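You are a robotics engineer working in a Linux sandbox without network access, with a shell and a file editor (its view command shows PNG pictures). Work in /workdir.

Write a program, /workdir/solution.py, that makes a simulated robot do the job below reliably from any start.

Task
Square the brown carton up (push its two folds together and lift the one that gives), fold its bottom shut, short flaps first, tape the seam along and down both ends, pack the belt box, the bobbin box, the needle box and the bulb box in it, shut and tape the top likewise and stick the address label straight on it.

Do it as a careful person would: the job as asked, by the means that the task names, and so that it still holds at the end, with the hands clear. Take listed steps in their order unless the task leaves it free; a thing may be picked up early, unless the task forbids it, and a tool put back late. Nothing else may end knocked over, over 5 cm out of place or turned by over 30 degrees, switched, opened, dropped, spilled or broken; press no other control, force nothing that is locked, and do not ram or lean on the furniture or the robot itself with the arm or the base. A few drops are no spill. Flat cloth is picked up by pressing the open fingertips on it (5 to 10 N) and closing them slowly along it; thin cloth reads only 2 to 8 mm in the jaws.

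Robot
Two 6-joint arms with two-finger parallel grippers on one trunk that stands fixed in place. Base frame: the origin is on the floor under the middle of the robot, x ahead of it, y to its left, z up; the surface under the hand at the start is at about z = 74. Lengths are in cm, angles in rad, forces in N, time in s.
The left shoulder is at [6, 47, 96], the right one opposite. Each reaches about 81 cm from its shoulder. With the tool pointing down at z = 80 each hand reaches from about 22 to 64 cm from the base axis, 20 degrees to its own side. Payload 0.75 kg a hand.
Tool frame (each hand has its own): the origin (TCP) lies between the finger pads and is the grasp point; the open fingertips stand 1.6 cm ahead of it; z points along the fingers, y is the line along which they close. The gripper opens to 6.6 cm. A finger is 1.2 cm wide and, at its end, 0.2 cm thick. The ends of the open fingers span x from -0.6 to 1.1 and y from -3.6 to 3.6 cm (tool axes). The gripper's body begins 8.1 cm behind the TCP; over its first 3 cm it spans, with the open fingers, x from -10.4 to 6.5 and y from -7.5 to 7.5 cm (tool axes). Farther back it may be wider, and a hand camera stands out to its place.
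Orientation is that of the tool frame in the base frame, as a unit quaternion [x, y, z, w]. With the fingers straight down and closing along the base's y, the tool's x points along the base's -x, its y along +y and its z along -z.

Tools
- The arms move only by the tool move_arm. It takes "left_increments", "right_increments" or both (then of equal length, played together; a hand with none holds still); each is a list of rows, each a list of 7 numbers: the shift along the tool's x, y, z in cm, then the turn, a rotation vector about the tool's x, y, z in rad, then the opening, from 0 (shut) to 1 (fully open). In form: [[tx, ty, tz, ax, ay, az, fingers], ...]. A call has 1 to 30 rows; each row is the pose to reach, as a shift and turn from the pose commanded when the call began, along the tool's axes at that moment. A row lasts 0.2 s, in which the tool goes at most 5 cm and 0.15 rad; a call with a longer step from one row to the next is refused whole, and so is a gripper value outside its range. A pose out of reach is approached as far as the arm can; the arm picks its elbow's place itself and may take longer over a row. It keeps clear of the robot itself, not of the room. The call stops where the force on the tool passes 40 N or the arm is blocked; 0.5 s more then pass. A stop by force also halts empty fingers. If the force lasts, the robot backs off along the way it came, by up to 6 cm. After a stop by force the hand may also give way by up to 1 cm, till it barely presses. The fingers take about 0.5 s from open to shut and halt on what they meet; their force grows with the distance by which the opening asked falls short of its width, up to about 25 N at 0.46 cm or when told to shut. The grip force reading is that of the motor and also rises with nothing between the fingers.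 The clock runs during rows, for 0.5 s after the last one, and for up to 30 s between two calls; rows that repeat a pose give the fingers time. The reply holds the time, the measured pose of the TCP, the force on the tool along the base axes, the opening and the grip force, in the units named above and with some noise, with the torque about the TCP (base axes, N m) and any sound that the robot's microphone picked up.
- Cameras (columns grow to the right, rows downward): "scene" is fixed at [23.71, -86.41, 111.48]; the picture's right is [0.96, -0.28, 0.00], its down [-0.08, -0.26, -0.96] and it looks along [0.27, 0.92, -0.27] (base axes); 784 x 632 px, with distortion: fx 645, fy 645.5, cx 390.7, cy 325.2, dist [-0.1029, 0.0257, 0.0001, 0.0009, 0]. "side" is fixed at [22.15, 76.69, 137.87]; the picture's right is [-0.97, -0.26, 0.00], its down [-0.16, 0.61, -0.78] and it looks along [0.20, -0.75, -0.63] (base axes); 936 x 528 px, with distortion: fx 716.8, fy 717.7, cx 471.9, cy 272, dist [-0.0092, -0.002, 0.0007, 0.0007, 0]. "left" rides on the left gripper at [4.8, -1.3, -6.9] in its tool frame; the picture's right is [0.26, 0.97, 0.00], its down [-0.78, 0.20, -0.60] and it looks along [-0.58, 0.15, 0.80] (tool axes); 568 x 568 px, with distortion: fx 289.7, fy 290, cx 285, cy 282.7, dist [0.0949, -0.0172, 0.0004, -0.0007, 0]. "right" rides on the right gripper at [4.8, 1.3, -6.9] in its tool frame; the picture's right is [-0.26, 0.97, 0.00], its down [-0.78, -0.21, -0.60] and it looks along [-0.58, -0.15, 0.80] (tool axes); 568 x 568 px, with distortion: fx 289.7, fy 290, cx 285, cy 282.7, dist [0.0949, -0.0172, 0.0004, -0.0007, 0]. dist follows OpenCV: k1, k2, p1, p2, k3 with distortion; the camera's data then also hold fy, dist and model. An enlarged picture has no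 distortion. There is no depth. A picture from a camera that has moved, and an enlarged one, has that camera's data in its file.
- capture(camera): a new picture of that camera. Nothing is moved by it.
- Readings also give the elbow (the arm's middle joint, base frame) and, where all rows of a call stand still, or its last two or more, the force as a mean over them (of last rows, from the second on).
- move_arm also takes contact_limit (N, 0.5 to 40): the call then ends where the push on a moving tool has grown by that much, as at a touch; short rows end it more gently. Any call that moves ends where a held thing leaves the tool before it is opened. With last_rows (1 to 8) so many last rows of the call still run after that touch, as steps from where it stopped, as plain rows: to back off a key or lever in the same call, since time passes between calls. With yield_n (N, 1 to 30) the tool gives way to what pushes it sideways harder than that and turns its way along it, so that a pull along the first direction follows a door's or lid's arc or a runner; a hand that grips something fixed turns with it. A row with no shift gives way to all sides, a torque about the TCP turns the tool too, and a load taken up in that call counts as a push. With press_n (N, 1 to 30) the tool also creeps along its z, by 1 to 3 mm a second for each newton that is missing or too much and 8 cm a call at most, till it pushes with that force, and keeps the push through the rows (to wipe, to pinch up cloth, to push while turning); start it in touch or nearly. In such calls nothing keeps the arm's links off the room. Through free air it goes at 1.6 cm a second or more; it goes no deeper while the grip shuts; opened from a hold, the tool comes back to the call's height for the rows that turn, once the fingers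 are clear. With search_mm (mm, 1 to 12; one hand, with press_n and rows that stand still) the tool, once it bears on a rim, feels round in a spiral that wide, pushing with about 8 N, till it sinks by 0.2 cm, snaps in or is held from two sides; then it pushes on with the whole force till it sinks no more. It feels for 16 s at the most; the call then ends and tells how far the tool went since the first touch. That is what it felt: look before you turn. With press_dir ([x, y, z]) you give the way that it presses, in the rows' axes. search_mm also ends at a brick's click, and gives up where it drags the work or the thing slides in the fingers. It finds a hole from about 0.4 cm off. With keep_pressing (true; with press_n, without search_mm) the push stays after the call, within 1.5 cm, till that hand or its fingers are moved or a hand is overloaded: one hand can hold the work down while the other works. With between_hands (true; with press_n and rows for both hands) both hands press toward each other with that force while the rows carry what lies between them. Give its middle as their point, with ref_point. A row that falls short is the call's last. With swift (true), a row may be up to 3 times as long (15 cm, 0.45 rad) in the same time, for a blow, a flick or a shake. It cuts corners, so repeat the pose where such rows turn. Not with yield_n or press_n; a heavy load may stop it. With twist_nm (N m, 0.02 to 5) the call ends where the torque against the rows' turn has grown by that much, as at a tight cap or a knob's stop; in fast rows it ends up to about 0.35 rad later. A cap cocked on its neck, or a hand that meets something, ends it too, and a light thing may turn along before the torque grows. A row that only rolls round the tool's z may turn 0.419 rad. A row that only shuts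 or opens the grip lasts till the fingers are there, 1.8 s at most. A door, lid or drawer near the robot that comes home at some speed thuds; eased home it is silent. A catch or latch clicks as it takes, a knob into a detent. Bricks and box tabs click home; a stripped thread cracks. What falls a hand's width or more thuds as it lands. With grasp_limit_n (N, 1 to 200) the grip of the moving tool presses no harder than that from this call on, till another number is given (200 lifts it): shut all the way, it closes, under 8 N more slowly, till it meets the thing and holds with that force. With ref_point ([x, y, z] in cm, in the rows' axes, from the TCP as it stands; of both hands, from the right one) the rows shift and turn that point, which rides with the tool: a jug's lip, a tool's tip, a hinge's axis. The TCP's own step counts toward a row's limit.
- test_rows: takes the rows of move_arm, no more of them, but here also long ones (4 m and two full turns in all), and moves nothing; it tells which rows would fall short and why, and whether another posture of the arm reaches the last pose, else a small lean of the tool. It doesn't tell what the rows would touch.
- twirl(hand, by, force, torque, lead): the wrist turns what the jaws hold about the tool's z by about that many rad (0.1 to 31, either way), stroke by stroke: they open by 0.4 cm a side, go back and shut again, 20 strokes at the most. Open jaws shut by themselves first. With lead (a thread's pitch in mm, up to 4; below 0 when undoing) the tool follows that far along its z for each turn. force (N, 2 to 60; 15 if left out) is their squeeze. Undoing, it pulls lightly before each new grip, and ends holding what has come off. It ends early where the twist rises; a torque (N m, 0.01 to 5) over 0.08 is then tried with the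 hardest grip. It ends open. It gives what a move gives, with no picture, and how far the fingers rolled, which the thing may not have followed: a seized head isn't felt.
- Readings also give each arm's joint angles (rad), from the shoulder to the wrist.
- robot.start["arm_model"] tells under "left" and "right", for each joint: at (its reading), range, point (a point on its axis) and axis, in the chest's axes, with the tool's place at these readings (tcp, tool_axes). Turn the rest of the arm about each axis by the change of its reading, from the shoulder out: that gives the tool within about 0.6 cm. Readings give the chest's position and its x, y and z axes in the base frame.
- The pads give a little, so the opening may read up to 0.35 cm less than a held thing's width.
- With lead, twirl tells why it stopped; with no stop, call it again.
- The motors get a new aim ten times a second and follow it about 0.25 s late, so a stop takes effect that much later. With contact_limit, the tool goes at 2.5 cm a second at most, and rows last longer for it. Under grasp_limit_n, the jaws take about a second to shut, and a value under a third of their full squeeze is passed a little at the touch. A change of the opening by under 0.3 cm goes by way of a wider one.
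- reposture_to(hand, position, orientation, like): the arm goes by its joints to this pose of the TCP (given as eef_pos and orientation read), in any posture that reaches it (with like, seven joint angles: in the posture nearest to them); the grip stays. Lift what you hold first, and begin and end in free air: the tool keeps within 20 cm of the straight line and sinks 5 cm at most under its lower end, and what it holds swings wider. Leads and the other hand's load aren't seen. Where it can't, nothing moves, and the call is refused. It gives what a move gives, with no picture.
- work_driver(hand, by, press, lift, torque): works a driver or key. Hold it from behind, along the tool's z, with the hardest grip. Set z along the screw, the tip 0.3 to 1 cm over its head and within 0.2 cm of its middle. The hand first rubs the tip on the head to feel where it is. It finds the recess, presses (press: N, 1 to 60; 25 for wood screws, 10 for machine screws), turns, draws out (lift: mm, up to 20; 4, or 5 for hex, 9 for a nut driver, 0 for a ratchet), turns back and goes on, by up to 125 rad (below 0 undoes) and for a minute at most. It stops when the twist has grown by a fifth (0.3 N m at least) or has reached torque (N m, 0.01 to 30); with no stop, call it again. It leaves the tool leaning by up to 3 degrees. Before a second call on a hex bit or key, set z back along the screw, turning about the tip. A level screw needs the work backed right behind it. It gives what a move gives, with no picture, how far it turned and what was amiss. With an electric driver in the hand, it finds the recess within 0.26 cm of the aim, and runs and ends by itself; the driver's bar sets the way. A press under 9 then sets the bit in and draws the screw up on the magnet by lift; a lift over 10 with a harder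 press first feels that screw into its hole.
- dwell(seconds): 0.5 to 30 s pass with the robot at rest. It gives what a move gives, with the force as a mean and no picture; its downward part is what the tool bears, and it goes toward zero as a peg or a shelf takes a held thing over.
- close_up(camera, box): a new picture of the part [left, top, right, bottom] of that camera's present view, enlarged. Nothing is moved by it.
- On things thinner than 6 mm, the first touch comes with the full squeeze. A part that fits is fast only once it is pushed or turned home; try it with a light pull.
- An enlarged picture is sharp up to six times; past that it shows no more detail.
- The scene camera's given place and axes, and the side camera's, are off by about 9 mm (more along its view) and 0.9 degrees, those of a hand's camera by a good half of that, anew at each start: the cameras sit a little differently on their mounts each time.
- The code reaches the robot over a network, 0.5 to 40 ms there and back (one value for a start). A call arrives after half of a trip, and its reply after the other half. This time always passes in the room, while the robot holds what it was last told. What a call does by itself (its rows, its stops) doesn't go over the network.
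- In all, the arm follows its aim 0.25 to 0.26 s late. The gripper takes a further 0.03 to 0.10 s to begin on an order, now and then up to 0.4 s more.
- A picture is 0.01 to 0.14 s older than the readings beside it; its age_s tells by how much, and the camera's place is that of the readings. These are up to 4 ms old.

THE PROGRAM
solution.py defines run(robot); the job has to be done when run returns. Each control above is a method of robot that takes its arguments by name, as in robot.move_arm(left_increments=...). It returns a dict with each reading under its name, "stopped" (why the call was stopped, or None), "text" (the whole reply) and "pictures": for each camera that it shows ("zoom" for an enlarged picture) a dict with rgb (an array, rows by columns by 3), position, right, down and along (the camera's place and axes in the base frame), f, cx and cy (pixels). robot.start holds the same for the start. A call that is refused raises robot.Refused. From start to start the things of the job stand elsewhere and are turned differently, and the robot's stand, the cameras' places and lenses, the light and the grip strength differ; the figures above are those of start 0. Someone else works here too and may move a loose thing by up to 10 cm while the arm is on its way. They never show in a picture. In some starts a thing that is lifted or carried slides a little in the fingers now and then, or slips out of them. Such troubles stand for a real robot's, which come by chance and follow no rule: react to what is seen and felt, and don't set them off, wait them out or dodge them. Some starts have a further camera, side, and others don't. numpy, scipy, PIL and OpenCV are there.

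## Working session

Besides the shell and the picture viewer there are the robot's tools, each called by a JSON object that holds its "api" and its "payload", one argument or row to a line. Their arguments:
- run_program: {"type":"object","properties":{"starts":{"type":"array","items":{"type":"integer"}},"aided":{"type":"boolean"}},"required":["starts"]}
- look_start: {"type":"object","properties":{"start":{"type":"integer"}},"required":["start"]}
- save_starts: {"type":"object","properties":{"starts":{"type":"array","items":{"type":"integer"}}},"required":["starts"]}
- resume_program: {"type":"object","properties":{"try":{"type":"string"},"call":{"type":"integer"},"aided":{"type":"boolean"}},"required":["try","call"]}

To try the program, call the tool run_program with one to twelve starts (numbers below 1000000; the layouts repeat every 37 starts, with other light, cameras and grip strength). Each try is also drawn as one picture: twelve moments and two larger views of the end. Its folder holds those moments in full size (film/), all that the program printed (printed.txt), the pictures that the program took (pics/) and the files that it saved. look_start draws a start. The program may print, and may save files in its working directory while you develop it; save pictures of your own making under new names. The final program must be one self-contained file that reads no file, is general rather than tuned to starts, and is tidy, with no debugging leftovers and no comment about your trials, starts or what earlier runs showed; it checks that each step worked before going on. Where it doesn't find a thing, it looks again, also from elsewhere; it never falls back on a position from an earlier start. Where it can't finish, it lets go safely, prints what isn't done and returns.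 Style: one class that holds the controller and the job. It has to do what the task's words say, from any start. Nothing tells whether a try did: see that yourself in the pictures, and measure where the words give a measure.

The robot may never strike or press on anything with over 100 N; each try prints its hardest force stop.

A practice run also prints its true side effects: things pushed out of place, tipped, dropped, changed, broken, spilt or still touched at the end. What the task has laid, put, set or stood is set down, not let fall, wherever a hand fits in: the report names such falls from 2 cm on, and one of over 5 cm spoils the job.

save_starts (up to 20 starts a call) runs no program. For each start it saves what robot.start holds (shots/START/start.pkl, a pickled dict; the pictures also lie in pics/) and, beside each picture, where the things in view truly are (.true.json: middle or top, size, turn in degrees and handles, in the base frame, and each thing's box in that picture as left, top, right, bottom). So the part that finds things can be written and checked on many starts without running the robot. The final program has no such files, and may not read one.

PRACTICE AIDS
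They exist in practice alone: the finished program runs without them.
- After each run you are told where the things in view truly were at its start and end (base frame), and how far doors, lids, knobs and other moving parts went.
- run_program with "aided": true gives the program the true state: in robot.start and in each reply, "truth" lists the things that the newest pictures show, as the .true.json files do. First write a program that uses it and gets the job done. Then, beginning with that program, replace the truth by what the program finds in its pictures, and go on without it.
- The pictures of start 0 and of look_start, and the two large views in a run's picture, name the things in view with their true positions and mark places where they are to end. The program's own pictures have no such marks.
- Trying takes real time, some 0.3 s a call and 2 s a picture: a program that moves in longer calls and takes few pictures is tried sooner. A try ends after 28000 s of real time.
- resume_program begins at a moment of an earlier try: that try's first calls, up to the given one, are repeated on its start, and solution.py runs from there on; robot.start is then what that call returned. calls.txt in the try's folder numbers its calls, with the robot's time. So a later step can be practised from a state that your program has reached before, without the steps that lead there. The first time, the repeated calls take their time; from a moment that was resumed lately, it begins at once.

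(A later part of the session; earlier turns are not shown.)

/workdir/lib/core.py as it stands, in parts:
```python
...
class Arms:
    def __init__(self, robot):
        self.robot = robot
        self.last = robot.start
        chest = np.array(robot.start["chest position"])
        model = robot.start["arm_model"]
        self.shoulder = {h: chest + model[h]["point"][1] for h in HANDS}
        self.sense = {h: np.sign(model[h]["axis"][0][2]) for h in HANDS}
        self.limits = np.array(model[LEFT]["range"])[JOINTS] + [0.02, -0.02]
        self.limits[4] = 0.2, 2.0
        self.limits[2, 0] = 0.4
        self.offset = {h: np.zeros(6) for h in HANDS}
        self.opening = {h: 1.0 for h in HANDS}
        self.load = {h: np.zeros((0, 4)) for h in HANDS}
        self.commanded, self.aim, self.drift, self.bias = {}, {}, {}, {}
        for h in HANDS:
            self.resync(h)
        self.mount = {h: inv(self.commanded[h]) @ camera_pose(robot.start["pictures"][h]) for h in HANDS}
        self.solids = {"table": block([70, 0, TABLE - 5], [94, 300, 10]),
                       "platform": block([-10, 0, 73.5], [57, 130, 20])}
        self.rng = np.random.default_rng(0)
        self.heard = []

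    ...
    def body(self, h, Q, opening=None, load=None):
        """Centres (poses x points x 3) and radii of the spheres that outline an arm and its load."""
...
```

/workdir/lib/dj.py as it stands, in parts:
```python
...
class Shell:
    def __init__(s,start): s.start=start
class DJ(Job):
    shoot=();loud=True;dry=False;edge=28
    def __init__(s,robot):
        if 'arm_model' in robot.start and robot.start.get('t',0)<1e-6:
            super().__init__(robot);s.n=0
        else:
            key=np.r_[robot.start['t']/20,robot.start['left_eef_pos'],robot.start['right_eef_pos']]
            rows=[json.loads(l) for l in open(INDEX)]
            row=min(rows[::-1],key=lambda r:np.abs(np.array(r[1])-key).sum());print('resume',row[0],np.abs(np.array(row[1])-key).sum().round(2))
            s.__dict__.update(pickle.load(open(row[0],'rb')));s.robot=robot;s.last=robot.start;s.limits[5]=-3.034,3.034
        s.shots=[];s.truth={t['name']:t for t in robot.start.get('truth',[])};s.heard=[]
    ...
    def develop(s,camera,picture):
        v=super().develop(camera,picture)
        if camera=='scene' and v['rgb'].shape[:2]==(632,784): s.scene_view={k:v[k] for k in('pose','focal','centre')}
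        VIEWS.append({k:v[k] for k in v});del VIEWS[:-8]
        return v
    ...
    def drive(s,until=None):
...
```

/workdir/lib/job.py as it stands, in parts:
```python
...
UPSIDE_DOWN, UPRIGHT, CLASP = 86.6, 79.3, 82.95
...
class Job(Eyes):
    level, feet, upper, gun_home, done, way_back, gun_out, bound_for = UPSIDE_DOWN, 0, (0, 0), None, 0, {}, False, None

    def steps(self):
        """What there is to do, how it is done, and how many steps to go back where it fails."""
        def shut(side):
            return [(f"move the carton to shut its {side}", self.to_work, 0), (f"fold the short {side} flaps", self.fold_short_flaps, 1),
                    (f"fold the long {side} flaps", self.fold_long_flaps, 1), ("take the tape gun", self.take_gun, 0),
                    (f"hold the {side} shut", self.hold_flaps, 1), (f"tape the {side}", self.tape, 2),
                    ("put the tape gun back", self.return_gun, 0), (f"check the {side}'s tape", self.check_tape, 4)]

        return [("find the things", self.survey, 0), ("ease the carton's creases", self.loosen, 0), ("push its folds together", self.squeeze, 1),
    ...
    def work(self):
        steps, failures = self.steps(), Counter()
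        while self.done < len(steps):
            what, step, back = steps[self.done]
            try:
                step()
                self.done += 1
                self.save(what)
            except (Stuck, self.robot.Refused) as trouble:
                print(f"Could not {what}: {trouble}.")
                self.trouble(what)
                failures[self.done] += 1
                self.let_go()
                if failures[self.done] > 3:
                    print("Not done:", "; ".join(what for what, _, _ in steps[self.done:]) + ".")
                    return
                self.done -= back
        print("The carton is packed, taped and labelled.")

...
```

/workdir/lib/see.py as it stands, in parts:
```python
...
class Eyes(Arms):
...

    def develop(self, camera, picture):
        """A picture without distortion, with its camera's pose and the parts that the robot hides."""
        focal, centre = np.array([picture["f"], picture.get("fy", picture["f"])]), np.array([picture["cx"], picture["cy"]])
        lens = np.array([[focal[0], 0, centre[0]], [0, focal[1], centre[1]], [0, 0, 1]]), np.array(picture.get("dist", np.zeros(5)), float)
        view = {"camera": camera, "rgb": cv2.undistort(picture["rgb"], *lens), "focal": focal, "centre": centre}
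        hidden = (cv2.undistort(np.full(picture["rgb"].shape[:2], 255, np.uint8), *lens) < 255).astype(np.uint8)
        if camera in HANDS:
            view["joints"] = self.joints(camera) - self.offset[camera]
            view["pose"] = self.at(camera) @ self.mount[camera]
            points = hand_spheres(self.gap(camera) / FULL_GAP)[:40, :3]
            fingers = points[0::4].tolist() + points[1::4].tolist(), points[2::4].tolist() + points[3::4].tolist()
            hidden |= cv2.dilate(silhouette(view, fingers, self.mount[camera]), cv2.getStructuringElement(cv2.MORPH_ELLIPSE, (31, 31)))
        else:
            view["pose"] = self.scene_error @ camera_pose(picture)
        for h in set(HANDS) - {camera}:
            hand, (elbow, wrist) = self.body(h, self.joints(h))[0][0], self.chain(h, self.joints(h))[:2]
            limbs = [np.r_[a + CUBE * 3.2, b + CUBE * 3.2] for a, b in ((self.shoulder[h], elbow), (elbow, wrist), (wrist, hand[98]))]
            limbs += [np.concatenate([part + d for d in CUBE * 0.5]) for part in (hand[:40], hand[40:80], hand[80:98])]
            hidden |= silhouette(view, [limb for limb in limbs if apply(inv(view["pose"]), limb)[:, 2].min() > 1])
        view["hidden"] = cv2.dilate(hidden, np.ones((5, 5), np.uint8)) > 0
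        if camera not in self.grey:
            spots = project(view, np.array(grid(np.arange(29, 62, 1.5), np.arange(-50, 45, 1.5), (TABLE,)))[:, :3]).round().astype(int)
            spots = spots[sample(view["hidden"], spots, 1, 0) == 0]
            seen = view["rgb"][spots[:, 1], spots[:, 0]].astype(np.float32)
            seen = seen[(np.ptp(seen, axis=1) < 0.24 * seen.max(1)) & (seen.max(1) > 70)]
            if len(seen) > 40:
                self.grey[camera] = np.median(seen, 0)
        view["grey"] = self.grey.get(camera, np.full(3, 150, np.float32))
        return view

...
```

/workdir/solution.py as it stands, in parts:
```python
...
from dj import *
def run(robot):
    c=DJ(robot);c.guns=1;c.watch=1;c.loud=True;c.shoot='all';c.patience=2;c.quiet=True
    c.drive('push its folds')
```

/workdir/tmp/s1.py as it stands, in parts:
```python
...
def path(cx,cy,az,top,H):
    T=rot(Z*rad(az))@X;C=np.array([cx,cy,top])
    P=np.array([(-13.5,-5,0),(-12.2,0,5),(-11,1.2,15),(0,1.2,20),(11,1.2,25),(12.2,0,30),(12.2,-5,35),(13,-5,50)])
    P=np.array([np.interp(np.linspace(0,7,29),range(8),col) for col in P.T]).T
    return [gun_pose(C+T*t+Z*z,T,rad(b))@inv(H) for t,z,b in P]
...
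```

{"api": "run_program", "payload": {
  "starts": [8,18,19,5],
  "aided": true
}}

```text
start 8: the program ran to its end; ended at 254 s after 138 calls; force stops 0; side effects: none; picture: runs/098_start8/film.png
truly, at the start (base frame, cm): brown carton middle [41.4, -3.0, 74.2], turned -90.0 degrees; belt box middle [51.8, 25.6, 75.9], turned -96.0 degrees; brown carton inside top [36.9, -3.0, 81.8], turned -90.0 degrees; bobbin box middle [43.3, 26.2, 75.8], turned -101.0 degrees; needle box middle [34.0, 32.2, 75.6], turned -10.0 degrees; bulb box middle [32.9, 23.8, 76.1], turned -5.0 degrees; address label middle [66.7, -27.9, 81.5], turned -87.0 degrees; order tray middle [41.9, 26.9, 74.6], turned -98.0 degrees; brown carton front bottom flap middle [32.5, -3.0, 74.2], turned to 0.0 degrees (shut 90.0, open 0.0); brown carton left bottom flap middle [32.9, 0.5, 74.8], turned to 0.0 degrees (shut 90.0, open 0.0); brown carton back bottom flap middle [32.5, -18.0, 75.1], turned to 0.0 degrees (shut 90.0, open 0.0); brown carton left wall middle [41.4, 0.5, 74.8], turned to 2.0 degrees (shut 90.0, open 0.0); brown carton right bottom flap middle [32.9, -21.5, 74.4], turned to -0.0 degrees (shut 90.0, open 0.0); brown carton back wall middle [41.4, -18.0, 75.1], turned to 178.0 degrees (shut 90.0, open 0.0); brown carton right wall middle [41.4, -21.5, 74.4], turned to 2.0 degrees (shut 90.0, open 0.0); brown carton left top flap middle [49.9, 0.5, 74.8], turned to 0.0 degrees (shut 90.0, open 0.0)
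truly, at the end (base frame, cm): brown carton middle [45.8, 0.6, 74.2], turned -102.0 degrees; belt box middle [51.8, 25.6, 75.9], turned -96.0 degrees; brown carton inside top [41.5, 1.6, 81.8], turned -102.0 degrees; bobbin box middle [43.3, 26.2, 75.8], turned -101.0 degrees; needle box middle [34.0, 32.2, 75.6], turned -10.0 degrees; bulb box middle [32.9, 23.8, 76.1], turned -5.0 degrees; address label middle [66.7, -27.9, 81.5], turned -87.0 degrees; brown carton left wall middle [47.0, 5.8, 79.3], turned to 39.3 degrees (shut 90.0, open 0.0); brown carton left bottom flap middle [38.7, 7.7, 79.3], turned to 0.1 degrees (shut 90.0, open 0.0); brown carton right wall middle [42.2, -15.9, 79.0], turned to 39.3 degrees (shut 90.0, open 0.0); brown carton left top flap middle [55.3, 4.0, 79.3], turned to 0.0 degrees (shut 90.0, open 0.0); brown carton right bottom flap middle [33.9, -14.0, 79.0], turned to 0.0 degrees (shut 90.0, open 0.0); brown carton right top flap middle [50.5, -17.7, 79.0], turned to 0.0 degrees (shut 90.0, open 0.0); brown carton back wall middle [43.3, -10.7, 84.1], turned to 140.7 degrees (shut 90.0, open 0.0); order tray middle [41.9, 26.9, 74.6], turned -98.0 degrees; red tape gun middle [44.4, -38.1, 76.9], turned 5.0 degrees
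truly, parts that move: brown carton front bottom flap turns from 90 (shut) to 0 (open) degrees: 0 at the start, -0.1 to 0.7 on the way, -0.1 at the end; brown carton left bottom flap turns from 90 (shut) to 0 (open) degrees: 0 at the start, 0 to 0.1 on the way, 0.1 at the end; brown carton back bottom flap turns from 90 (shut) to 0 (open) degrees: 0 at the start, 0 to 1.4 on the way, 0.4 at the end; brown carton left wall turns from 90 (shut) to 0 (open) degrees: 2 at the start, 2 to 86.9 on the way, 39.3 at the end; brown carton right bottom flap turns from 90 (shut) to 0 (open) degrees: -0 at the start, -0.4 to -0 on the way, 0 at the end; brown carton back wall turns from 90 (shut) to 0 (open) degrees: 178 at the start, 93.1 to 178 on the way, 140.7 at the end; brown carton right wall turns from 90 (shut) to 0 (open) degrees: 2 at the start, 2 to 86.9 on the way, 39.3 at the end; brown carton left top flap turns from 90 (shut) to 0 (open) degrees: 0 at the start, 0 to 0 on the way, 0 at the end
real 317s

start 18: the program ran to its end; ended at 222 s after 137 calls; force stops 0; side effects: none; picture: runs/098_start18/film.png
truly, at the start (base frame, cm): brown carton middle [40.9, 11.7, 74.2], turned -85.0 degrees; belt box middle [47.6, 36.6, 75.9], turned -84.0 degrees; brown carton inside top [36.5, 11.3, 81.8], turned -85.0 degrees; bobbin box middle [39.2, 35.5, 75.8], turned -89.0 degrees; needle box middle [28.9, 39.4, 75.6], turned 2.0 degrees; bulb box middle [29.5, 31.0, 76.1], turned 7.0 degrees; address label middle [58.7, -15.1, 81.5], turned -86.0 degrees; order tray middle [37.7, 35.9, 74.6], turned -86.0 degrees; brown carton back bottom flap middle [33.4, -4.0, 75.1], turned to 0.0 degrees (shut 90.0, open 0.0); brown carton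 back wall middle [42.3, -3.2, 75.1], turned to 178.0 degrees (shut 90.0, open 0.0); brown carton left top flap middle [49.1, 16.0, 74.8], turned to 0.0 degrees (shut 90.0, open 0.0); brown carton front bottom flap middle [32.1, 10.9, 74.2], turned to 0.0 degrees (shut 90.0, open 0.0); brown carton left wall middle [40.6, 15.2, 74.8], turned to 2.0 degrees (shut 90.0, open 0.0); brown carton left bottom flap middle [32.1, 14.4, 74.8], turned to 0.0 degrees (shut 90.0, open 0.0); brown carton front top flap middle [49.8, 12.5, 74.2], turned to 0.0 degrees (shut 90.0, open 0.0); brown carton back top flap middle [51.1, -2.4, 75.1], turned to 0.0 degrees (shut 90.0, open 0.0)
truly, at the end (base frame, cm): brown carton middle [45.8, 11.6, 74.2], turned -104.0 degrees; belt box middle [47.6, 36.6, 75.9], turned -84.0 degrees; brown carton inside top [41.5, 12.8, 81.8], turned -104.0 degrees; bobbin box middle [39.2, 35.5, 75.8], turned -89.0 degrees; needle box middle [28.9, 39.4, 75.6], turned 2.0 degrees; bulb box middle [29.5, 31.0, 76.1], turned 7.0 degrees; address label middle [58.7, -15.1, 81.5], turned -86.0 degrees; brown carton left wall middle [47.1, 16.6, 79.0], turned to 36.6 degrees (shut 90.0, open 0.0); brown carton left top flap middle [55.3, 14.5, 79.0], turned to 0.0 degrees (shut 90.0, open 0.0); brown carton left bottom flap middle [38.9, 18.7, 79.0], turned to 0.2 degrees (shut 90.0, open 0.0); brown carton right wall middle [41.5, -4.9, 78.7], turned to 36.6 degrees (shut 90.0, open 0.0); brown carton right bottom flap middle [33.3, -2.8, 78.7], turned to -0.0 degrees (shut 90.0, open 0.0); brown carton right top flap middle [49.8, -7.0, 78.7], turned to 0.1 degrees (shut 90.0, open 0.0); brown carton back wall middle [42.8, 0.0, 83.5], turned to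 143.4 degrees (shut 90.0, open 0.0); order tray middle [37.7, 35.9, 74.6], turned -86.0 degrees; brown carton front bottom flap middle [37.2, 13.9, 74.2], turned to 0.1 degrees (shut 90.0, open 0.0)
truly, parts that move: brown carton back bottom flap turns from 90 (shut) to 0 (open) degrees: 0 at the start, 0 to 1.5 on the way, 0.4 at the end; brown carton back wall turns from 90 (shut) to 0 (open) degrees: 178 at the start, 93.2 to 178 on the way, 143.4 at the end; brown carton left top flap turns from 90 (shut) to 0 (open) degrees: 0 at the start, 0 to 0 on the way, 0 at the end; brown carton front bottom flap turns from 90 (shut) to 0 (open) degrees: 0 at the start, -0.1 to 0.6 on the way, 0.1 at the end; brown carton left wall turns from 90 (shut) to 0 (open) degrees: 2 at the start, 2 to 86.8 on the way, 36.6 at the end; brown carton left bottom flap turns from 90 (shut) to 0 (open) degrees: 0 at the start, 0 to 0.2 on the way, 0.2 at the end; brown carton front top flap turns from 90 (shut) to 0 (open) degrees: 0 at the start, 0 to 0 on the way, 0 at the end; brown carton back top flap turns from 90 (shut) to 0 (open) degrees: 0 at the start, 0 to 0 on the way, 0 at the end
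real 287s

start 19: the program ran to its end; ended at 248 s after 148 calls; force stops 0; side effects: none; picture: runs/098_start19/film.png
truly, at the start (base frame, cm): brown carton middle [43.2, -9.0, 74.2], turned -82.0 degrees; belt box middle [51.6, 18.6, 75.9], turned -88.0 degrees; brown carton inside top [38.8, -9.6, 81.8], turned -82.0 degrees; bobbin box middle [43.1, 18.1, 75.8], turned -93.0 degrees; needle box middle [33.1, 22.9, 75.6], turned -2.0 degrees; bulb box middle [33.1, 14.4, 76.1], turned 3.0 degrees; address label middle [65.7, -36.3, 81.5], turned -92.0 degrees; order tray middle [41.6, 18.6, 74.6], turned -90.0 degrees; brown carton front bottom flap middle [34.4, -10.3, 74.2], turned to 0.0 degrees (shut 90.0, open 0.0); brown carton left bottom flap middle [34.3, -6.7, 74.8], turned to 0.0 degrees (shut 90.0, open 0.0); brown carton back bottom flap middle [36.5, -25.1, 75.1], turned to 0.0 degrees (shut 90.0, open 0.0); brown carton left wall middle [42.7, -5.5, 74.8], turned to 2.0 degrees (shut 90.0, open 0.0); brown carton back wall middle [45.3, -23.9, 75.1], turned to 178.0 degrees (shut 90.0, open 0.0); brown carton right bottom flap middle [37.4, -28.5, 74.4], turned to -0.0 degrees (shut 90.0, open 0.0); brown carton right wall middle [45.8, -27.4, 74.4], turned to 2.0 degrees (shut 90.0, open 0.0); brown carton left top flap middle [51.1, -4.4, 74.8], turned to 0.0 degrees (shut 90.0, open 0.0)
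truly, at the end (base frame, cm): brown carton middle [46.1, -6.8, 74.2], turned -87.0 degrees; belt box middle [51.6, 18.6, 75.9], turned -88.0 degrees; brown carton inside top [41.7, -7.1, 81.8], turned -87.0 degrees; bobbin box middle [43.1, 18.1, 75.8], turned -93.0 degrees; needle box middle [33.1, 22.9, 75.6], turned -2.0 degrees; bulb box middle [33.1, 14.4, 76.1], turned 3.0 degrees; address label middle [65.7, -36.3, 81.5], turned -92.0 degrees; brown carton left wall middle [45.8, -1.7, 79.0], turned to 37.1 degrees (shut 90.0, open 0.0); brown carton left bottom flap middle [37.3, -2.2, 79.0], turned to 0.3 degrees (shut 90.0, open 0.0); brown carton left top flap middle [54.3, -1.2, 79.0], turned to 0.0 degrees (shut 90.0, open 0.0); brown carton right wall middle [47.1, -23.9, 78.7], turned to 37.1 degrees (shut 90.0, open 0.0); order tray middle [41.6, 18.6, 74.6], turned -90.0 degrees; brown carton right bottom flap middle [38.6, -24.4, 78.7], turned to 0.0 degrees (shut 90.0, open 0.0); brown carton right top flap middle [55.6, -23.4, 78.7], turned to 0.1 degrees (shut 90.0, open 0.0); brown carton back wall middle [46.8, -18.8, 83.6], turned to 142.9 degrees (shut 90.0, open 0.0); brown carton back bottom flap middle [38.0, -19.3, 83.6], turned to 0.0 degrees (shut 90.0, open 0.0)
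truly, parts that move: brown carton front bottom flap turns from 90 (shut) to 0 (open) degrees: 0 at the start, -0.1 to 0.6 on the way, 0.1 at the end; brown carton left bottom flap turns from 90 (shut) to 0 (open) degrees: 0 at the start, 0 to 0.5 on the way, 0.3 at the end; brown carton back bottom flap turns from 90 (shut) to 0 (open) degrees: 0 at the start, 0 to 0 on the way, 0 at the end; brown carton left wall turns from 90 (shut) to 0 (open) degrees: 2 at the start, 2 to 83.9 on the way, 37.1 at the end; brown carton back wall turns from 90 (shut) to 0 (open) degrees: 178 at the start, 96.1 to 178 on the way, 142.9 at the end; brown carton right bottom flap turns from 90 (shut) to 0 (open) degrees: -0 at the start, -0 to -0 on the way, 0 at the end; brown carton right wall turns from 90 (shut) to 0 (open) degrees: 2 at the start, 2 to 83.9 on the way, 37.1 at the end; brown carton left top flap turns from 90 (shut) to 0 (open) degrees: 0 at the start, 0 to 0 on the way, 0 at the end
real 313s

start 5: the program ran to its end; ended at 253 s after 139 calls; force stops 0; side effects: none; picture: runs/098_start5/film.png
truly, at the start (base frame, cm): brown carton middle [40.1, 0.1, 74.2], turned -79.0 degrees; belt box middle [49.3, 24.7, 75.9], turned -89.0 degrees; brown carton inside top [35.8, -0.8, 81.8], turned -79.0 degrees; bobbin box middle [40.8, 24.3, 75.8], turned -94.0 degrees; needle box middle [30.9, 29.1, 75.6], turned -3.0 degrees; bulb box middle [30.8, 20.6, 76.1], turned 2.0 degrees; address label middle [61.9, -27.4, 81.5], turned -90.0 degrees; order tray middle [39.3, 24.8, 74.6], turned -91.0 degrees; brown carton left wall middle [39.4, 3.5, 74.8], turned to 2.0 degrees (shut 90.0, open 0.0); brown carton left top flap middle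 [47.8, 5.2, 74.8], turned to 0.0 degrees (shut 90.0, open 0.0); brown carton left bottom flap middle [31.1, 1.9, 74.8], turned to 0.0 degrees (shut 90.0, open 0.0); brown carton front bottom flap middle [31.4, -1.7, 74.2], turned to 0.0 degrees (shut 90.0, open 0.0); brown carton front top flap middle [48.8, 1.8, 74.2], turned to 0.0 degrees (shut 90.0, open 0.0); brown carton back bottom flap middle [34.4, -16.4, 75.1], turned to 0.0 degrees (shut 90.0, open 0.0); brown carton back wall middle [43.1, -14.6, 75.1], turned to 178.0 degrees (shut 90.0, open 0.0); brown carton right bottom flap middle [35.5, -19.7, 74.4], turned to -0.0 degrees (shut 90.0, open 0.0)
truly, at the end (base frame, cm): brown carton middle [45.6, -0.4, 74.2], turned -97.0 degrees; belt box middle [49.3, 24.7, 75.9], turned -89.0 degrees; brown carton inside top [41.2, 0.1, 81.8], turned -97.0 degrees; bobbin box middle [40.8, 24.3, 75.8], turned -94.0 degrees; needle box middle [30.9, 29.1, 75.6], turned -3.0 degrees; bulb box middle [30.8, 20.6, 76.1], turned 2.0 degrees; address label middle [61.9, -27.4, 81.5], turned -90.0 degrees; brown carton left wall middle [46.3, 4.7, 79.1], turned to 38.0 degrees (shut 90.0, open 0.0); brown carton left bottom flap middle [37.9, 5.8, 79.1], turned to 0.3 degrees (shut 90.0, open 0.0); brown carton left top flap middle [54.7, 3.7, 79.1], turned to 0.0 degrees (shut 90.0, open 0.0); brown carton right wall middle [43.5, -17.3, 78.8], turned to 38.0 degrees (shut 90.0, open 0.0); brown carton right bottom flap middle [35.1, -16.2, 78.8], turned to 0.0 degrees (shut 90.0, open 0.0); brown carton right top flap middle [51.9, -18.4, 78.8], turned to 0.0 degrees (shut 90.0, open 0.0); brown carton back wall middle [44.1, -12.1, 83.8], turned to 142.0 degrees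 (shut 90.0, open 0.0); order tray middle [39.3, 24.8, 74.6], turned -91.0 degrees; red tape gun middle [38.6, -40.9, 76.9], turned -12.0 degrees
truly, parts that move: brown carton left wall turns from 90 (shut) to 0 (open) degrees: 2 at the start, 2 to 85.2 on the way, 38 at the end; brown carton left top flap turns from 90 (shut) to 0 (open) degrees: 0 at the start, 0 to 0 on the way, 0 at the end; brown carton left bottom flap turns from 90 (shut) to 0 (open) degrees: 0 at the start, 0 to 0.7 on the way, 0.3 at the end; brown carton front bottom flap turns from 90 (shut) to 0 (open) degrees: 0 at the start, -0.1 to 0.2 on the way, -0.1 at the end; brown carton front top flap turns from 90 (shut) to 0 (open) degrees: 0 at the start, 0 to 0.1 on the way, 0.1 at the end; brown carton back bottom flap turns from 90 (shut) to 0 (open) degrees: 0 at the start, 0 to 2.2 on the way, 0.4 at the end; brown carton back wall turns from 90 (shut) to 0 (open) degrees: 178 at the start, 94.8 to 178 on the way, 142 at the end; brown carton right bottom flap turns from 90 (shut) to 0 (open) degrees: -0 at the start, -1.1 to -0 on the way, 0 at the end
real 322s
```

```bash
cd /workdir; for s in 8 18 19 5; do echo "## $s"; grep -v -E '^   T (pressed|slid|edge|pin|on table|hooked|skimmed)|^(pressed|slid|edge|pin) |dragged|floor' runs/098_start$s/log.txt | cut -c1-170 | sed 's/ g [0-9.]*//g'; done
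```

```text
## 8
== 1 find the things #61
   place [41.7 -3.3 -0.5] [44.7 -0.3] -12.49 0.9
hooked #96 l: tip [35.  -0.8 76.8] err [ 0.3 -1.2  2.2] F [-2.  1. 19.] r: tip [ 40.1 -23.2  76.1] err [ 0.1 -0.2 -0.2] F [-8. -6.  3.]
lift #98 l: tip [35.1 -0.7 76.9] err [ 0.3 -1.1  2.2] F [-2.  2. 19.] r: tip [ 39.6 -22.7  81.4] err [-0.2 -0.7 -0.9] F [  9.  -2. -11.]
   T lift [45.3, -0.3, 75.5]y-103.0t7 rw:16
== 2 ease the carton's creases #106
on table #117 l: tip [48.  12.5 74.1] err [0.  0.1 0.7] F [-9.  4.  8.] r: tip [ 39.2 -27.5  74.2] err [0.  0.1 0.4] F [-3. -3. 16.]
   tips apart 40.87
skimmed #122 l: tip [48.  12.5 74.1] err [0.  0.1 0.7] F [-8.  5.  9.] r: tip [ 40.2 -25.   74.5] err [ 0.  -0.1 -0. ] F [-8. -5.  3.]
   tips apart 38.24
   tips apart 38.2
clamp #125 l: tip [48.3 12.5 74.1] err [3.3 3.8 0.6] F [-3. 20.  3.] r: tip [ 40.5 -24.9  74.5] err [ 0.4 -2.3 -0.5] F [ -5. -17.  -0.]
   T clamp [45.9, 1.0, 74.2]y-102.0t0 rw:2
45 #127 l: tip [48.4 12.5 74.1] err [2.2 2.8 0.3] F [12.  3. -0.] r: tip [ 41.9 -20.7  84.8] err [ 0.9 -1.8  0.2] F [ -6. -12.   2.]
   T 45 [46.1, 0.9, 74.2]y-102.0t0 rw:47
   tips apart 35.53
80 #129 l: tip [48.4 12.4 75.2] err [ 0.4  0.8 -0.3] F [12. -5. -6.] r: tip [ 43.1 -12.7  87.3] err [ 0.3 -0.6 -0.2] F [ -9. -10.   1.]
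   T 80 [45.9, 0.8, 74.9]y-102.0t4 rw:86
rest #136 l: tip [48.4 13.1 80.4] err [-0.   0.1 -0. ] F [-1.  0. -6.] r: tip [ 40.  -25.3  84.1] err [-0.1 -0.2 -0.2] F [ 8.  4. -3.]
   T rest [45.8, 0.6, 74.2]y-102.0t0 rw:39
== 3 push its folds together #138
real 317s
## 18
   ! 18 ["left hand out of reach, approached as far as the arm can: row 14 (row 14: the arm would meet the robot's body; short by 0.2 cm and 0.07 rad)"]
== 1 find the things #58
   place [40.8 12.1  5.1] [43.8 10.1] -14.86 0.6
hooked #95 l: tip [34.5 10.5 76.6] err [ 0.5 -1.   1.5] F [ 0. -4. 14.] r: tip [ 38.9 -12.3  76.2] err [ 0.1 -0.3 -0.1] F [-7. -7.  4.]
lift #97 l: tip [34.6 10.6 76.6] err [ 0.5 -0.9  1.5] F [-0. -2. 15.] r: tip [ 38.4 -11.8  81.6] err [-0.1 -0.8 -1. ] F [  7.   2. -11.]
   T lift [45.1, 9.9, 75.8]y-106.0t8 rw:15
== 2 ease the carton's creases #105
on table #116 l: tip [48.1 23.  73.8] err [-0.1  0.   0.3] F [-5.  0.  6.] r: tip [ 37.4 -16.3  74.5] err [0.1 0.2 0.8] F [-8. -8. 22.]
   tips apart 40.71
skimmed #121 l: tip [48.1 23.  73.9] err [-0.1  0.   0.3] F [-5.  0.  6.] r: tip [ 38.4 -14.   74.9] err [ 0.1 -0.1  0.1] F [-8. -7.  3.]
   tips apart 38.07
   tips apart 38.02
clamp #124 l: tip [48.1 23.  73.9] err [2.3 3.8 0.6] F [-6. 17.  8.] r: tip [ 38.7 -13.9  74.6] err [ 0.5 -1.9 -0.6] F [ -7. -16.   3.]
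   T clamp [45.6, 11.2, 74.5]y-105.0t1 rw:2
45 #126 l: tip [48.3 23.1 73.9] err [1.5 2.7 0.2] F [4. 8. 3.] r: tip [40.5 -9.8 85.1] err [ 1.1 -1.6  0.2] F [ -4. -13.   1.]
   T 45 [45.8, 11.3, 74.5]y-105.0t2 rw:47
   tips apart 35.55
80 #128 l: tip [48.4 23.4 74.9] err [ 0.2  1.2 -0.4] F [ 4.  0. -1.] r: tip [42.9 -1.6 89.4] err [ 1.2 -0.3  2. ] F [ -6. -12.  12.]
   T 80 [45.9, 11.6, 75.1]y-105.0t5 rw:86
rest #135 l: tip [48.6 24.4 79.9] err [0.1 0.2 0.1] F [-0. -2. -6.] r: tip [ 38.3 -14.2  84.1] err [-0.  -0.1 -0.1] F [ 8.  7. -3.]
   T rest [45.8, 11.6, 74.2]y-104.0t0 rw:37
== 3 push its folds together #137
real 287s
## 19
== 1 find the things #61
   place [43.7 -8.8  8. ] [45.7 -7.8] 4.02 0.9
hooked #105 l: tip [ 36.5 -11.3  76.5] err [-0.1 -1.7  3.2] F [-2. -4. 20.] r: tip [ 48.  -31.4  76.3] err [ 0.3 -0.2  0.2] F [ 4. -1. -1.]
lift #107 l: tip [ 36.5 -11.3  76.5] err [-0.1 -1.7  3.3] F [-2. -4. 20.] r: tip [ 47.7 -31.4  81.6] err [ 0.4 -1.9 -0.6] F [-2. -6. -2.]
   T lift [46.2, -8.5, 74.4]y-87.0t1 rw:17
== 2 ease the carton's creases #115
on table #127 l: tip [45.4  4.9 74. ] err [0.1 0.  0.7] F [-7.  6.  8.] r: tip [ 48.  -35.9  74.3] err [0.1 0.1 0.6] F [-7. -2. 14.]
   tips apart 40.91
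skimmed #132 l: tip [45.4  4.9 74. ] err [0.1 0.  0.7] F [-7.  8.  9.] r: tip [ 48.5 -33.4  74.7] err [ 0.4 -0.2  0.1] F [ 6.  0. -4.]
   tips apart 37.69
   tips apart 37.68
clamp #135 l: tip [45.4  4.8 74. ] err [2.3 2.9 0.2] F [-10.  23.   2.] r: tip [ 48.2 -32.8  74.4] err [ 1.3 -3.   0. ] F [ -2. -13.   0.]
   T clamp [46.1, -7.0, 74.2]y-86.0t0 rw:3
45 #137 l: tip [45.4  4.5 74. ] err [ 1.3  1.6 -0.1] F [10. -2. -3.] r: tip [ 47.9 -28.7  84.5] err [ 0.8 -2.3  0.2] F [-0. -9. -1.]
   T 45 [46.1, -7.4, 74.2]y-86.0t0 rw:47
   tips apart 34.9
80 #139 l: tip [45.6  5.  75.2] err [ 0.2  0.7 -0.3] F [ 6. -4. -6.] r: tip [ 47.5 -20.9  87.8] err [ 0.5 -1.   0.4] F [-8. -7.  4.]
   T 80 [46.3, -6.9, 75.0]y-86.0t4 rw:82
rest #146 l: tip [45.7  5.9 80.9] err [0.1 0.1 0.4] F [-0.  1. -5.] r: tip [ 47.8 -33.7  84.1] err [-0.3 -0.3 -0.2] F [10.  2. -4.]
   T rest [46.1, -6.8, 74.2]y-87.0t0 rw:37
== 3 push its folds together #148
real 313s
## 5
== 1 find the things #57
   place [40.2  0.2 11.3] [45.2 -1.8] -8.66 0.9
hooked #97 l: tip [35.2 -2.4 76.8] err [ 0.1 -1.3  2.3] F [-3.  1. 20.] r: tip [ 38.9 -24.   75.8] err [ 0.1 -0.3 -0.1] F [-8. -5.  4.]
lift #99 l: tip [35.3 -2.4 76.9] err [ 0.2 -1.3  2.4] F [-3.  1. 18.] r: tip [ 38.4 -23.6  81.2] err [-0.2 -1.  -0.9] F [ 10.  -2. -14.]
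   T lift [45.6, -1.6, 76.0]y-98.0t9 bbf:2 rw:15
== 2 ease the carton's creases #107
on table #118 l: tip [47.2 11.4 74.1] err [ 0.2 -0.   0.8] F [-9.  7. 11.] r: tip [ 41.6 -29.1  74.3] err [0.  0.  0.5] F [-4. -3. 17.]
   tips apart 40.88
skimmed #123 l: tip [47.2 11.4 74.1] err [ 0.2 -0.   0.8] F [-9.  6. 12.] r: tip [ 42.3 -26.6  74.6] err [ 0.1 -0.1  0. ] F [-7. -5.  4.]
   tips apart 38.03
   tips apart 38.0
clamp #126 l: tip [47.5 11.3 74.1] err [3.2 3.5 0.5] F [ 1. 17.  7.] r: tip [ 42.6 -26.4  74.4] err [ 0.7 -2.5 -0.4] F [ -0. -14.  -1.]
   T clamp [46.0, -0.4, 74.2]y-97.0t0 rw:2
45 #128 l: tip [47.6 11.3 74.1] err [2.2 2.3 0.2] F [8. 4. 1.] r: tip [ 43.5 -22.   84.8] err [ 0.9 -1.8  0.2] F [ -5. -11.   3.]
   T 45 [46.1, -0.6, 74.2]y-97.0t0 rw:48
   tips apart 35.16
80 #130 l: tip [47.1 11.3 74.7] err [ 0.1  0.6 -0.8] F [11. -6. -7.] r: tip [ 44.1 -14.   87.5] err [ 0.3 -0.6 -0. ] F [-9. -8.  0.]
   T 80 [45.5, -0.6, 74.6]y-98.0t2 rw:84
rest #137 l: tip [47.  11.7 79.7] err [-0.1 -0.3 -0.2] F [ 0. -1. -5.] r: tip [ 42.1 -26.8  84.2] err [-0.1 -0.1 -0.1] F [ 7.  4. -4.]
   T rest [45.6, -0.4, 74.2]y-97.0t0 rw:38
== 3 push its folds together #139
real 322s
```

```bash
cd /workdir; cat > build.py <<'E'
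"""Merges lib/core.py, see.py and job.py into one tidy file: python build.py [out]"""
import ast,re,sys
DEV={'mark','say','boxes','save','trouble','sketch'}
HEAD='''"""Squares a flat carton up, shuts and tapes its bottom, packs four boxes in it, shuts and tapes its top and labels it.

Poses are 4 x 4 matrices in the base frame; lengths are in cm and the angles of shapes and ways in degrees. Things are
found by fitting their outlines to the camera pictures. The soft arms push by being aimed past what they touch.
"""
import re
from collections import Counter
from contextlib import suppress
from functools import partial

import cv2
import numpy as np
from scipy.ndimage import binary_fill_holes, map_coordinates
from scipy.spatial.transform import Rotation
'''
consts,funcs,attrs,inits,methods=[],[],[],[],[]
for name in('core','see','job'):
    src=open(f'/workdir/lib/{name}.py').read();tree=ast.parse(src);drop=set()
    for n in ast.walk(tree):
        if isinstance(n,ast.Expr) and isinstance(n.value,ast.Call) and isinstance(n.value.func,ast.Attribute) and isinstance(n.value.func.value,ast.Name):
            f=n.value.func
            if (f.value.id=='self' and f.attr in DEV) or f.value.id=='TRACE': drop|=set(range(n.lineno,n.end_lineno+1))
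        if isinstance(n,ast.FunctionDef) and n.name in DEV: drop|=set(range(n.lineno,n.end_lineno+1))
    L=src.split('\n');text=lambda a,b:'\n'.join(L[i-1] for i in range(a,b+1) if i not in drop)
    top=[];end=0
    for n in tree.body:
        if isinstance(n,ast.ClassDef):
            if n.name!='Stuck':
                first=n.body[0]
                if isinstance(first,ast.FunctionDef) and first.name=='__init__':
                    inits.append(re.sub(r' *super\(\).__init__.*\n','',text(first.lineno+1,first.end_lineno)));start=first.end_lineno+1
                else: start=first.lineno
                methods.append(text(start,n.end_lineno).strip('\n'))
        elif not isinstance(n,(ast.Import,ast.ImportFrom)) and not L[n.lineno-1].startswith('TRACE'):
            chunk=text(end+1,n.end_lineno).strip('\n')
            top.append((isinstance(n,ast.FunctionDef),chunk))
        end=n.end_lineno
    funcs.append(top)
out=HEAD
for top in funcs:
    before=True
    for isdef,chunk in top:
        out+=('\n\n' if isdef or before else '')+chunk+'\n';before=isdef
out=out.replace(HEAD+'\n\n',HEAD+'\n')
out+='\n\nclass Packer:\n    """Moves the arms, finds the things and does the job."""\n\n    def __init__(self, robot):\n'+'\n'.join(inits)+'\n\n'+'\n\n'.join(methods)
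out+='\n\n\ndef run(robot):\n    Packer(robot).work()\n'
out=out.replace('Stuck','RuntimeError')
compile(out,'solution.py','exec')
open(sys.argv[1] if len(sys.argv)>1 else '/workdir/solution.py','w').write(out);print(len(out.split('\n')),'lines, widest',max(map(len,out.split('\n'))))
E
python - <<'E'
p='/workdir/lib/job.py';s=open(p).read()
s=s.replace('''    level, feet, upper, gun_home, done, way_back, gun_out, bound_for = UPSIDE_DOWN, 0, (0, 0), None, 0, {}, False, None

''','''    def __init__(self, robot):
        super().__init__(robot)
        self.done, self.level, self.feet, self.upper = 0, UPSIDE_DOWN, 0, (0, 0)
        self.gun_home, self.gun_out, self.bound_for, self.way_back = None, False, None, {}

    # ---- the order of the work

''').replace("except (Stuck, self.robot.Refused) as trouble:","except (Stuck, ValueError, self.robot.Refused) as trouble:")
open(p,'w').write(s)
p='/workdir/lib/see.py';s=open(p).read()
s=s.replace("    def develop(self","    # ---- seeing\n\n    def develop(self")
open(p,'w').write(s)
p='/workdir/lib/dj.py';s=open(p).read()
s=s.replace("    shoot=();loud=True;dry=False;edge=28","    shoot=();loud=True;dry=False;edge=28\n    level, feet, upper, gun_home, done, way_back, gun_out, bound_for = UPSIDE_DOWN, 0, (0, 0), None, 0, {}, False, None")
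open(p,'w').write(s)
E
python build.py tmp/built.py; python -m pyflakes tmp/built.py 2>&1 | head; grep -n "class Packer" -A32 tmp/built.py | head -40
cat > dev_solution.py <<'E'
import sys; sys.path.insert(0,'/workdir/lib')
from dj import *
def run(robot):
    c=DJ(robot);c.guns=1;c.watch=1;c.loud=True;c.shoot='all';c.patience=3;c.quiet=True
    c.drive()
E
cp dev_solution.py solution.py
```

```text
1832 lines, widest 170
python3.13: No module named pyflakes
469:class Packer:
470-    """Moves the arms, finds the things and does the job."""
471-
472-    def __init__(self, robot):
473-        self.robot = robot
474-        self.last = robot.start
475-        chest = np.array(robot.start["chest position"])
476-        model = robot.start["arm_model"]
477-        self.shoulder = {h: chest + model[h]["point"][1] for h in HANDS}
478-        self.sense = {h: np.sign(model[h]["axis"][0][2]) for h in HANDS}
479-        self.limits = np.array(model[LEFT]["range"])[JOINTS] + [0.02, -0.02]
480-        self.limits[4] = 0.2, 2.0
481-        self.limits[2, 0] = 0.4
482-        self.offset = {h: np.zeros(6) for h in HANDS}
483-        self.opening = {h: 1.0 for h in HANDS}
484-        self.load = {h: np.zeros((0, 4)) for h in HANDS}
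485-        self.commanded, self.aim, self.drift, self.bias = {}, {}, {}, {}
486-        for h in HANDS:
487-            self.resync(h)
488-        self.mount = {h: inv(self.commanded[h]) @ camera_pose(robot.start["pictures"][h]) for h in HANDS}
489-        self.solids = {"table": block([70, 0, TABLE - 5], [94, 300, 10]),
490-                       "platform": block([-10, 0, 73.5], [57, 130, 20])}
491-        self.rng = np.random.default_rng(0)
492-        self.heard = []
493-        self.grey, self.places = {}, {}
494-        self.scene_error = np.eye(4)
495-        self.done, self.level, self.feet, self.upper = 0, UPSIDE_DOWN, 0, (0, 0)
496-        self.gun_home, self.gun_out, self.bound_for, self.way_back = None, False, None, {}
497-
498-    # ---- kinematics
499-
500-    def chain(self, h, q):
501-        """Elbow, wrist, tool position and tool axes for joint angles q (any leading shape)."""
```

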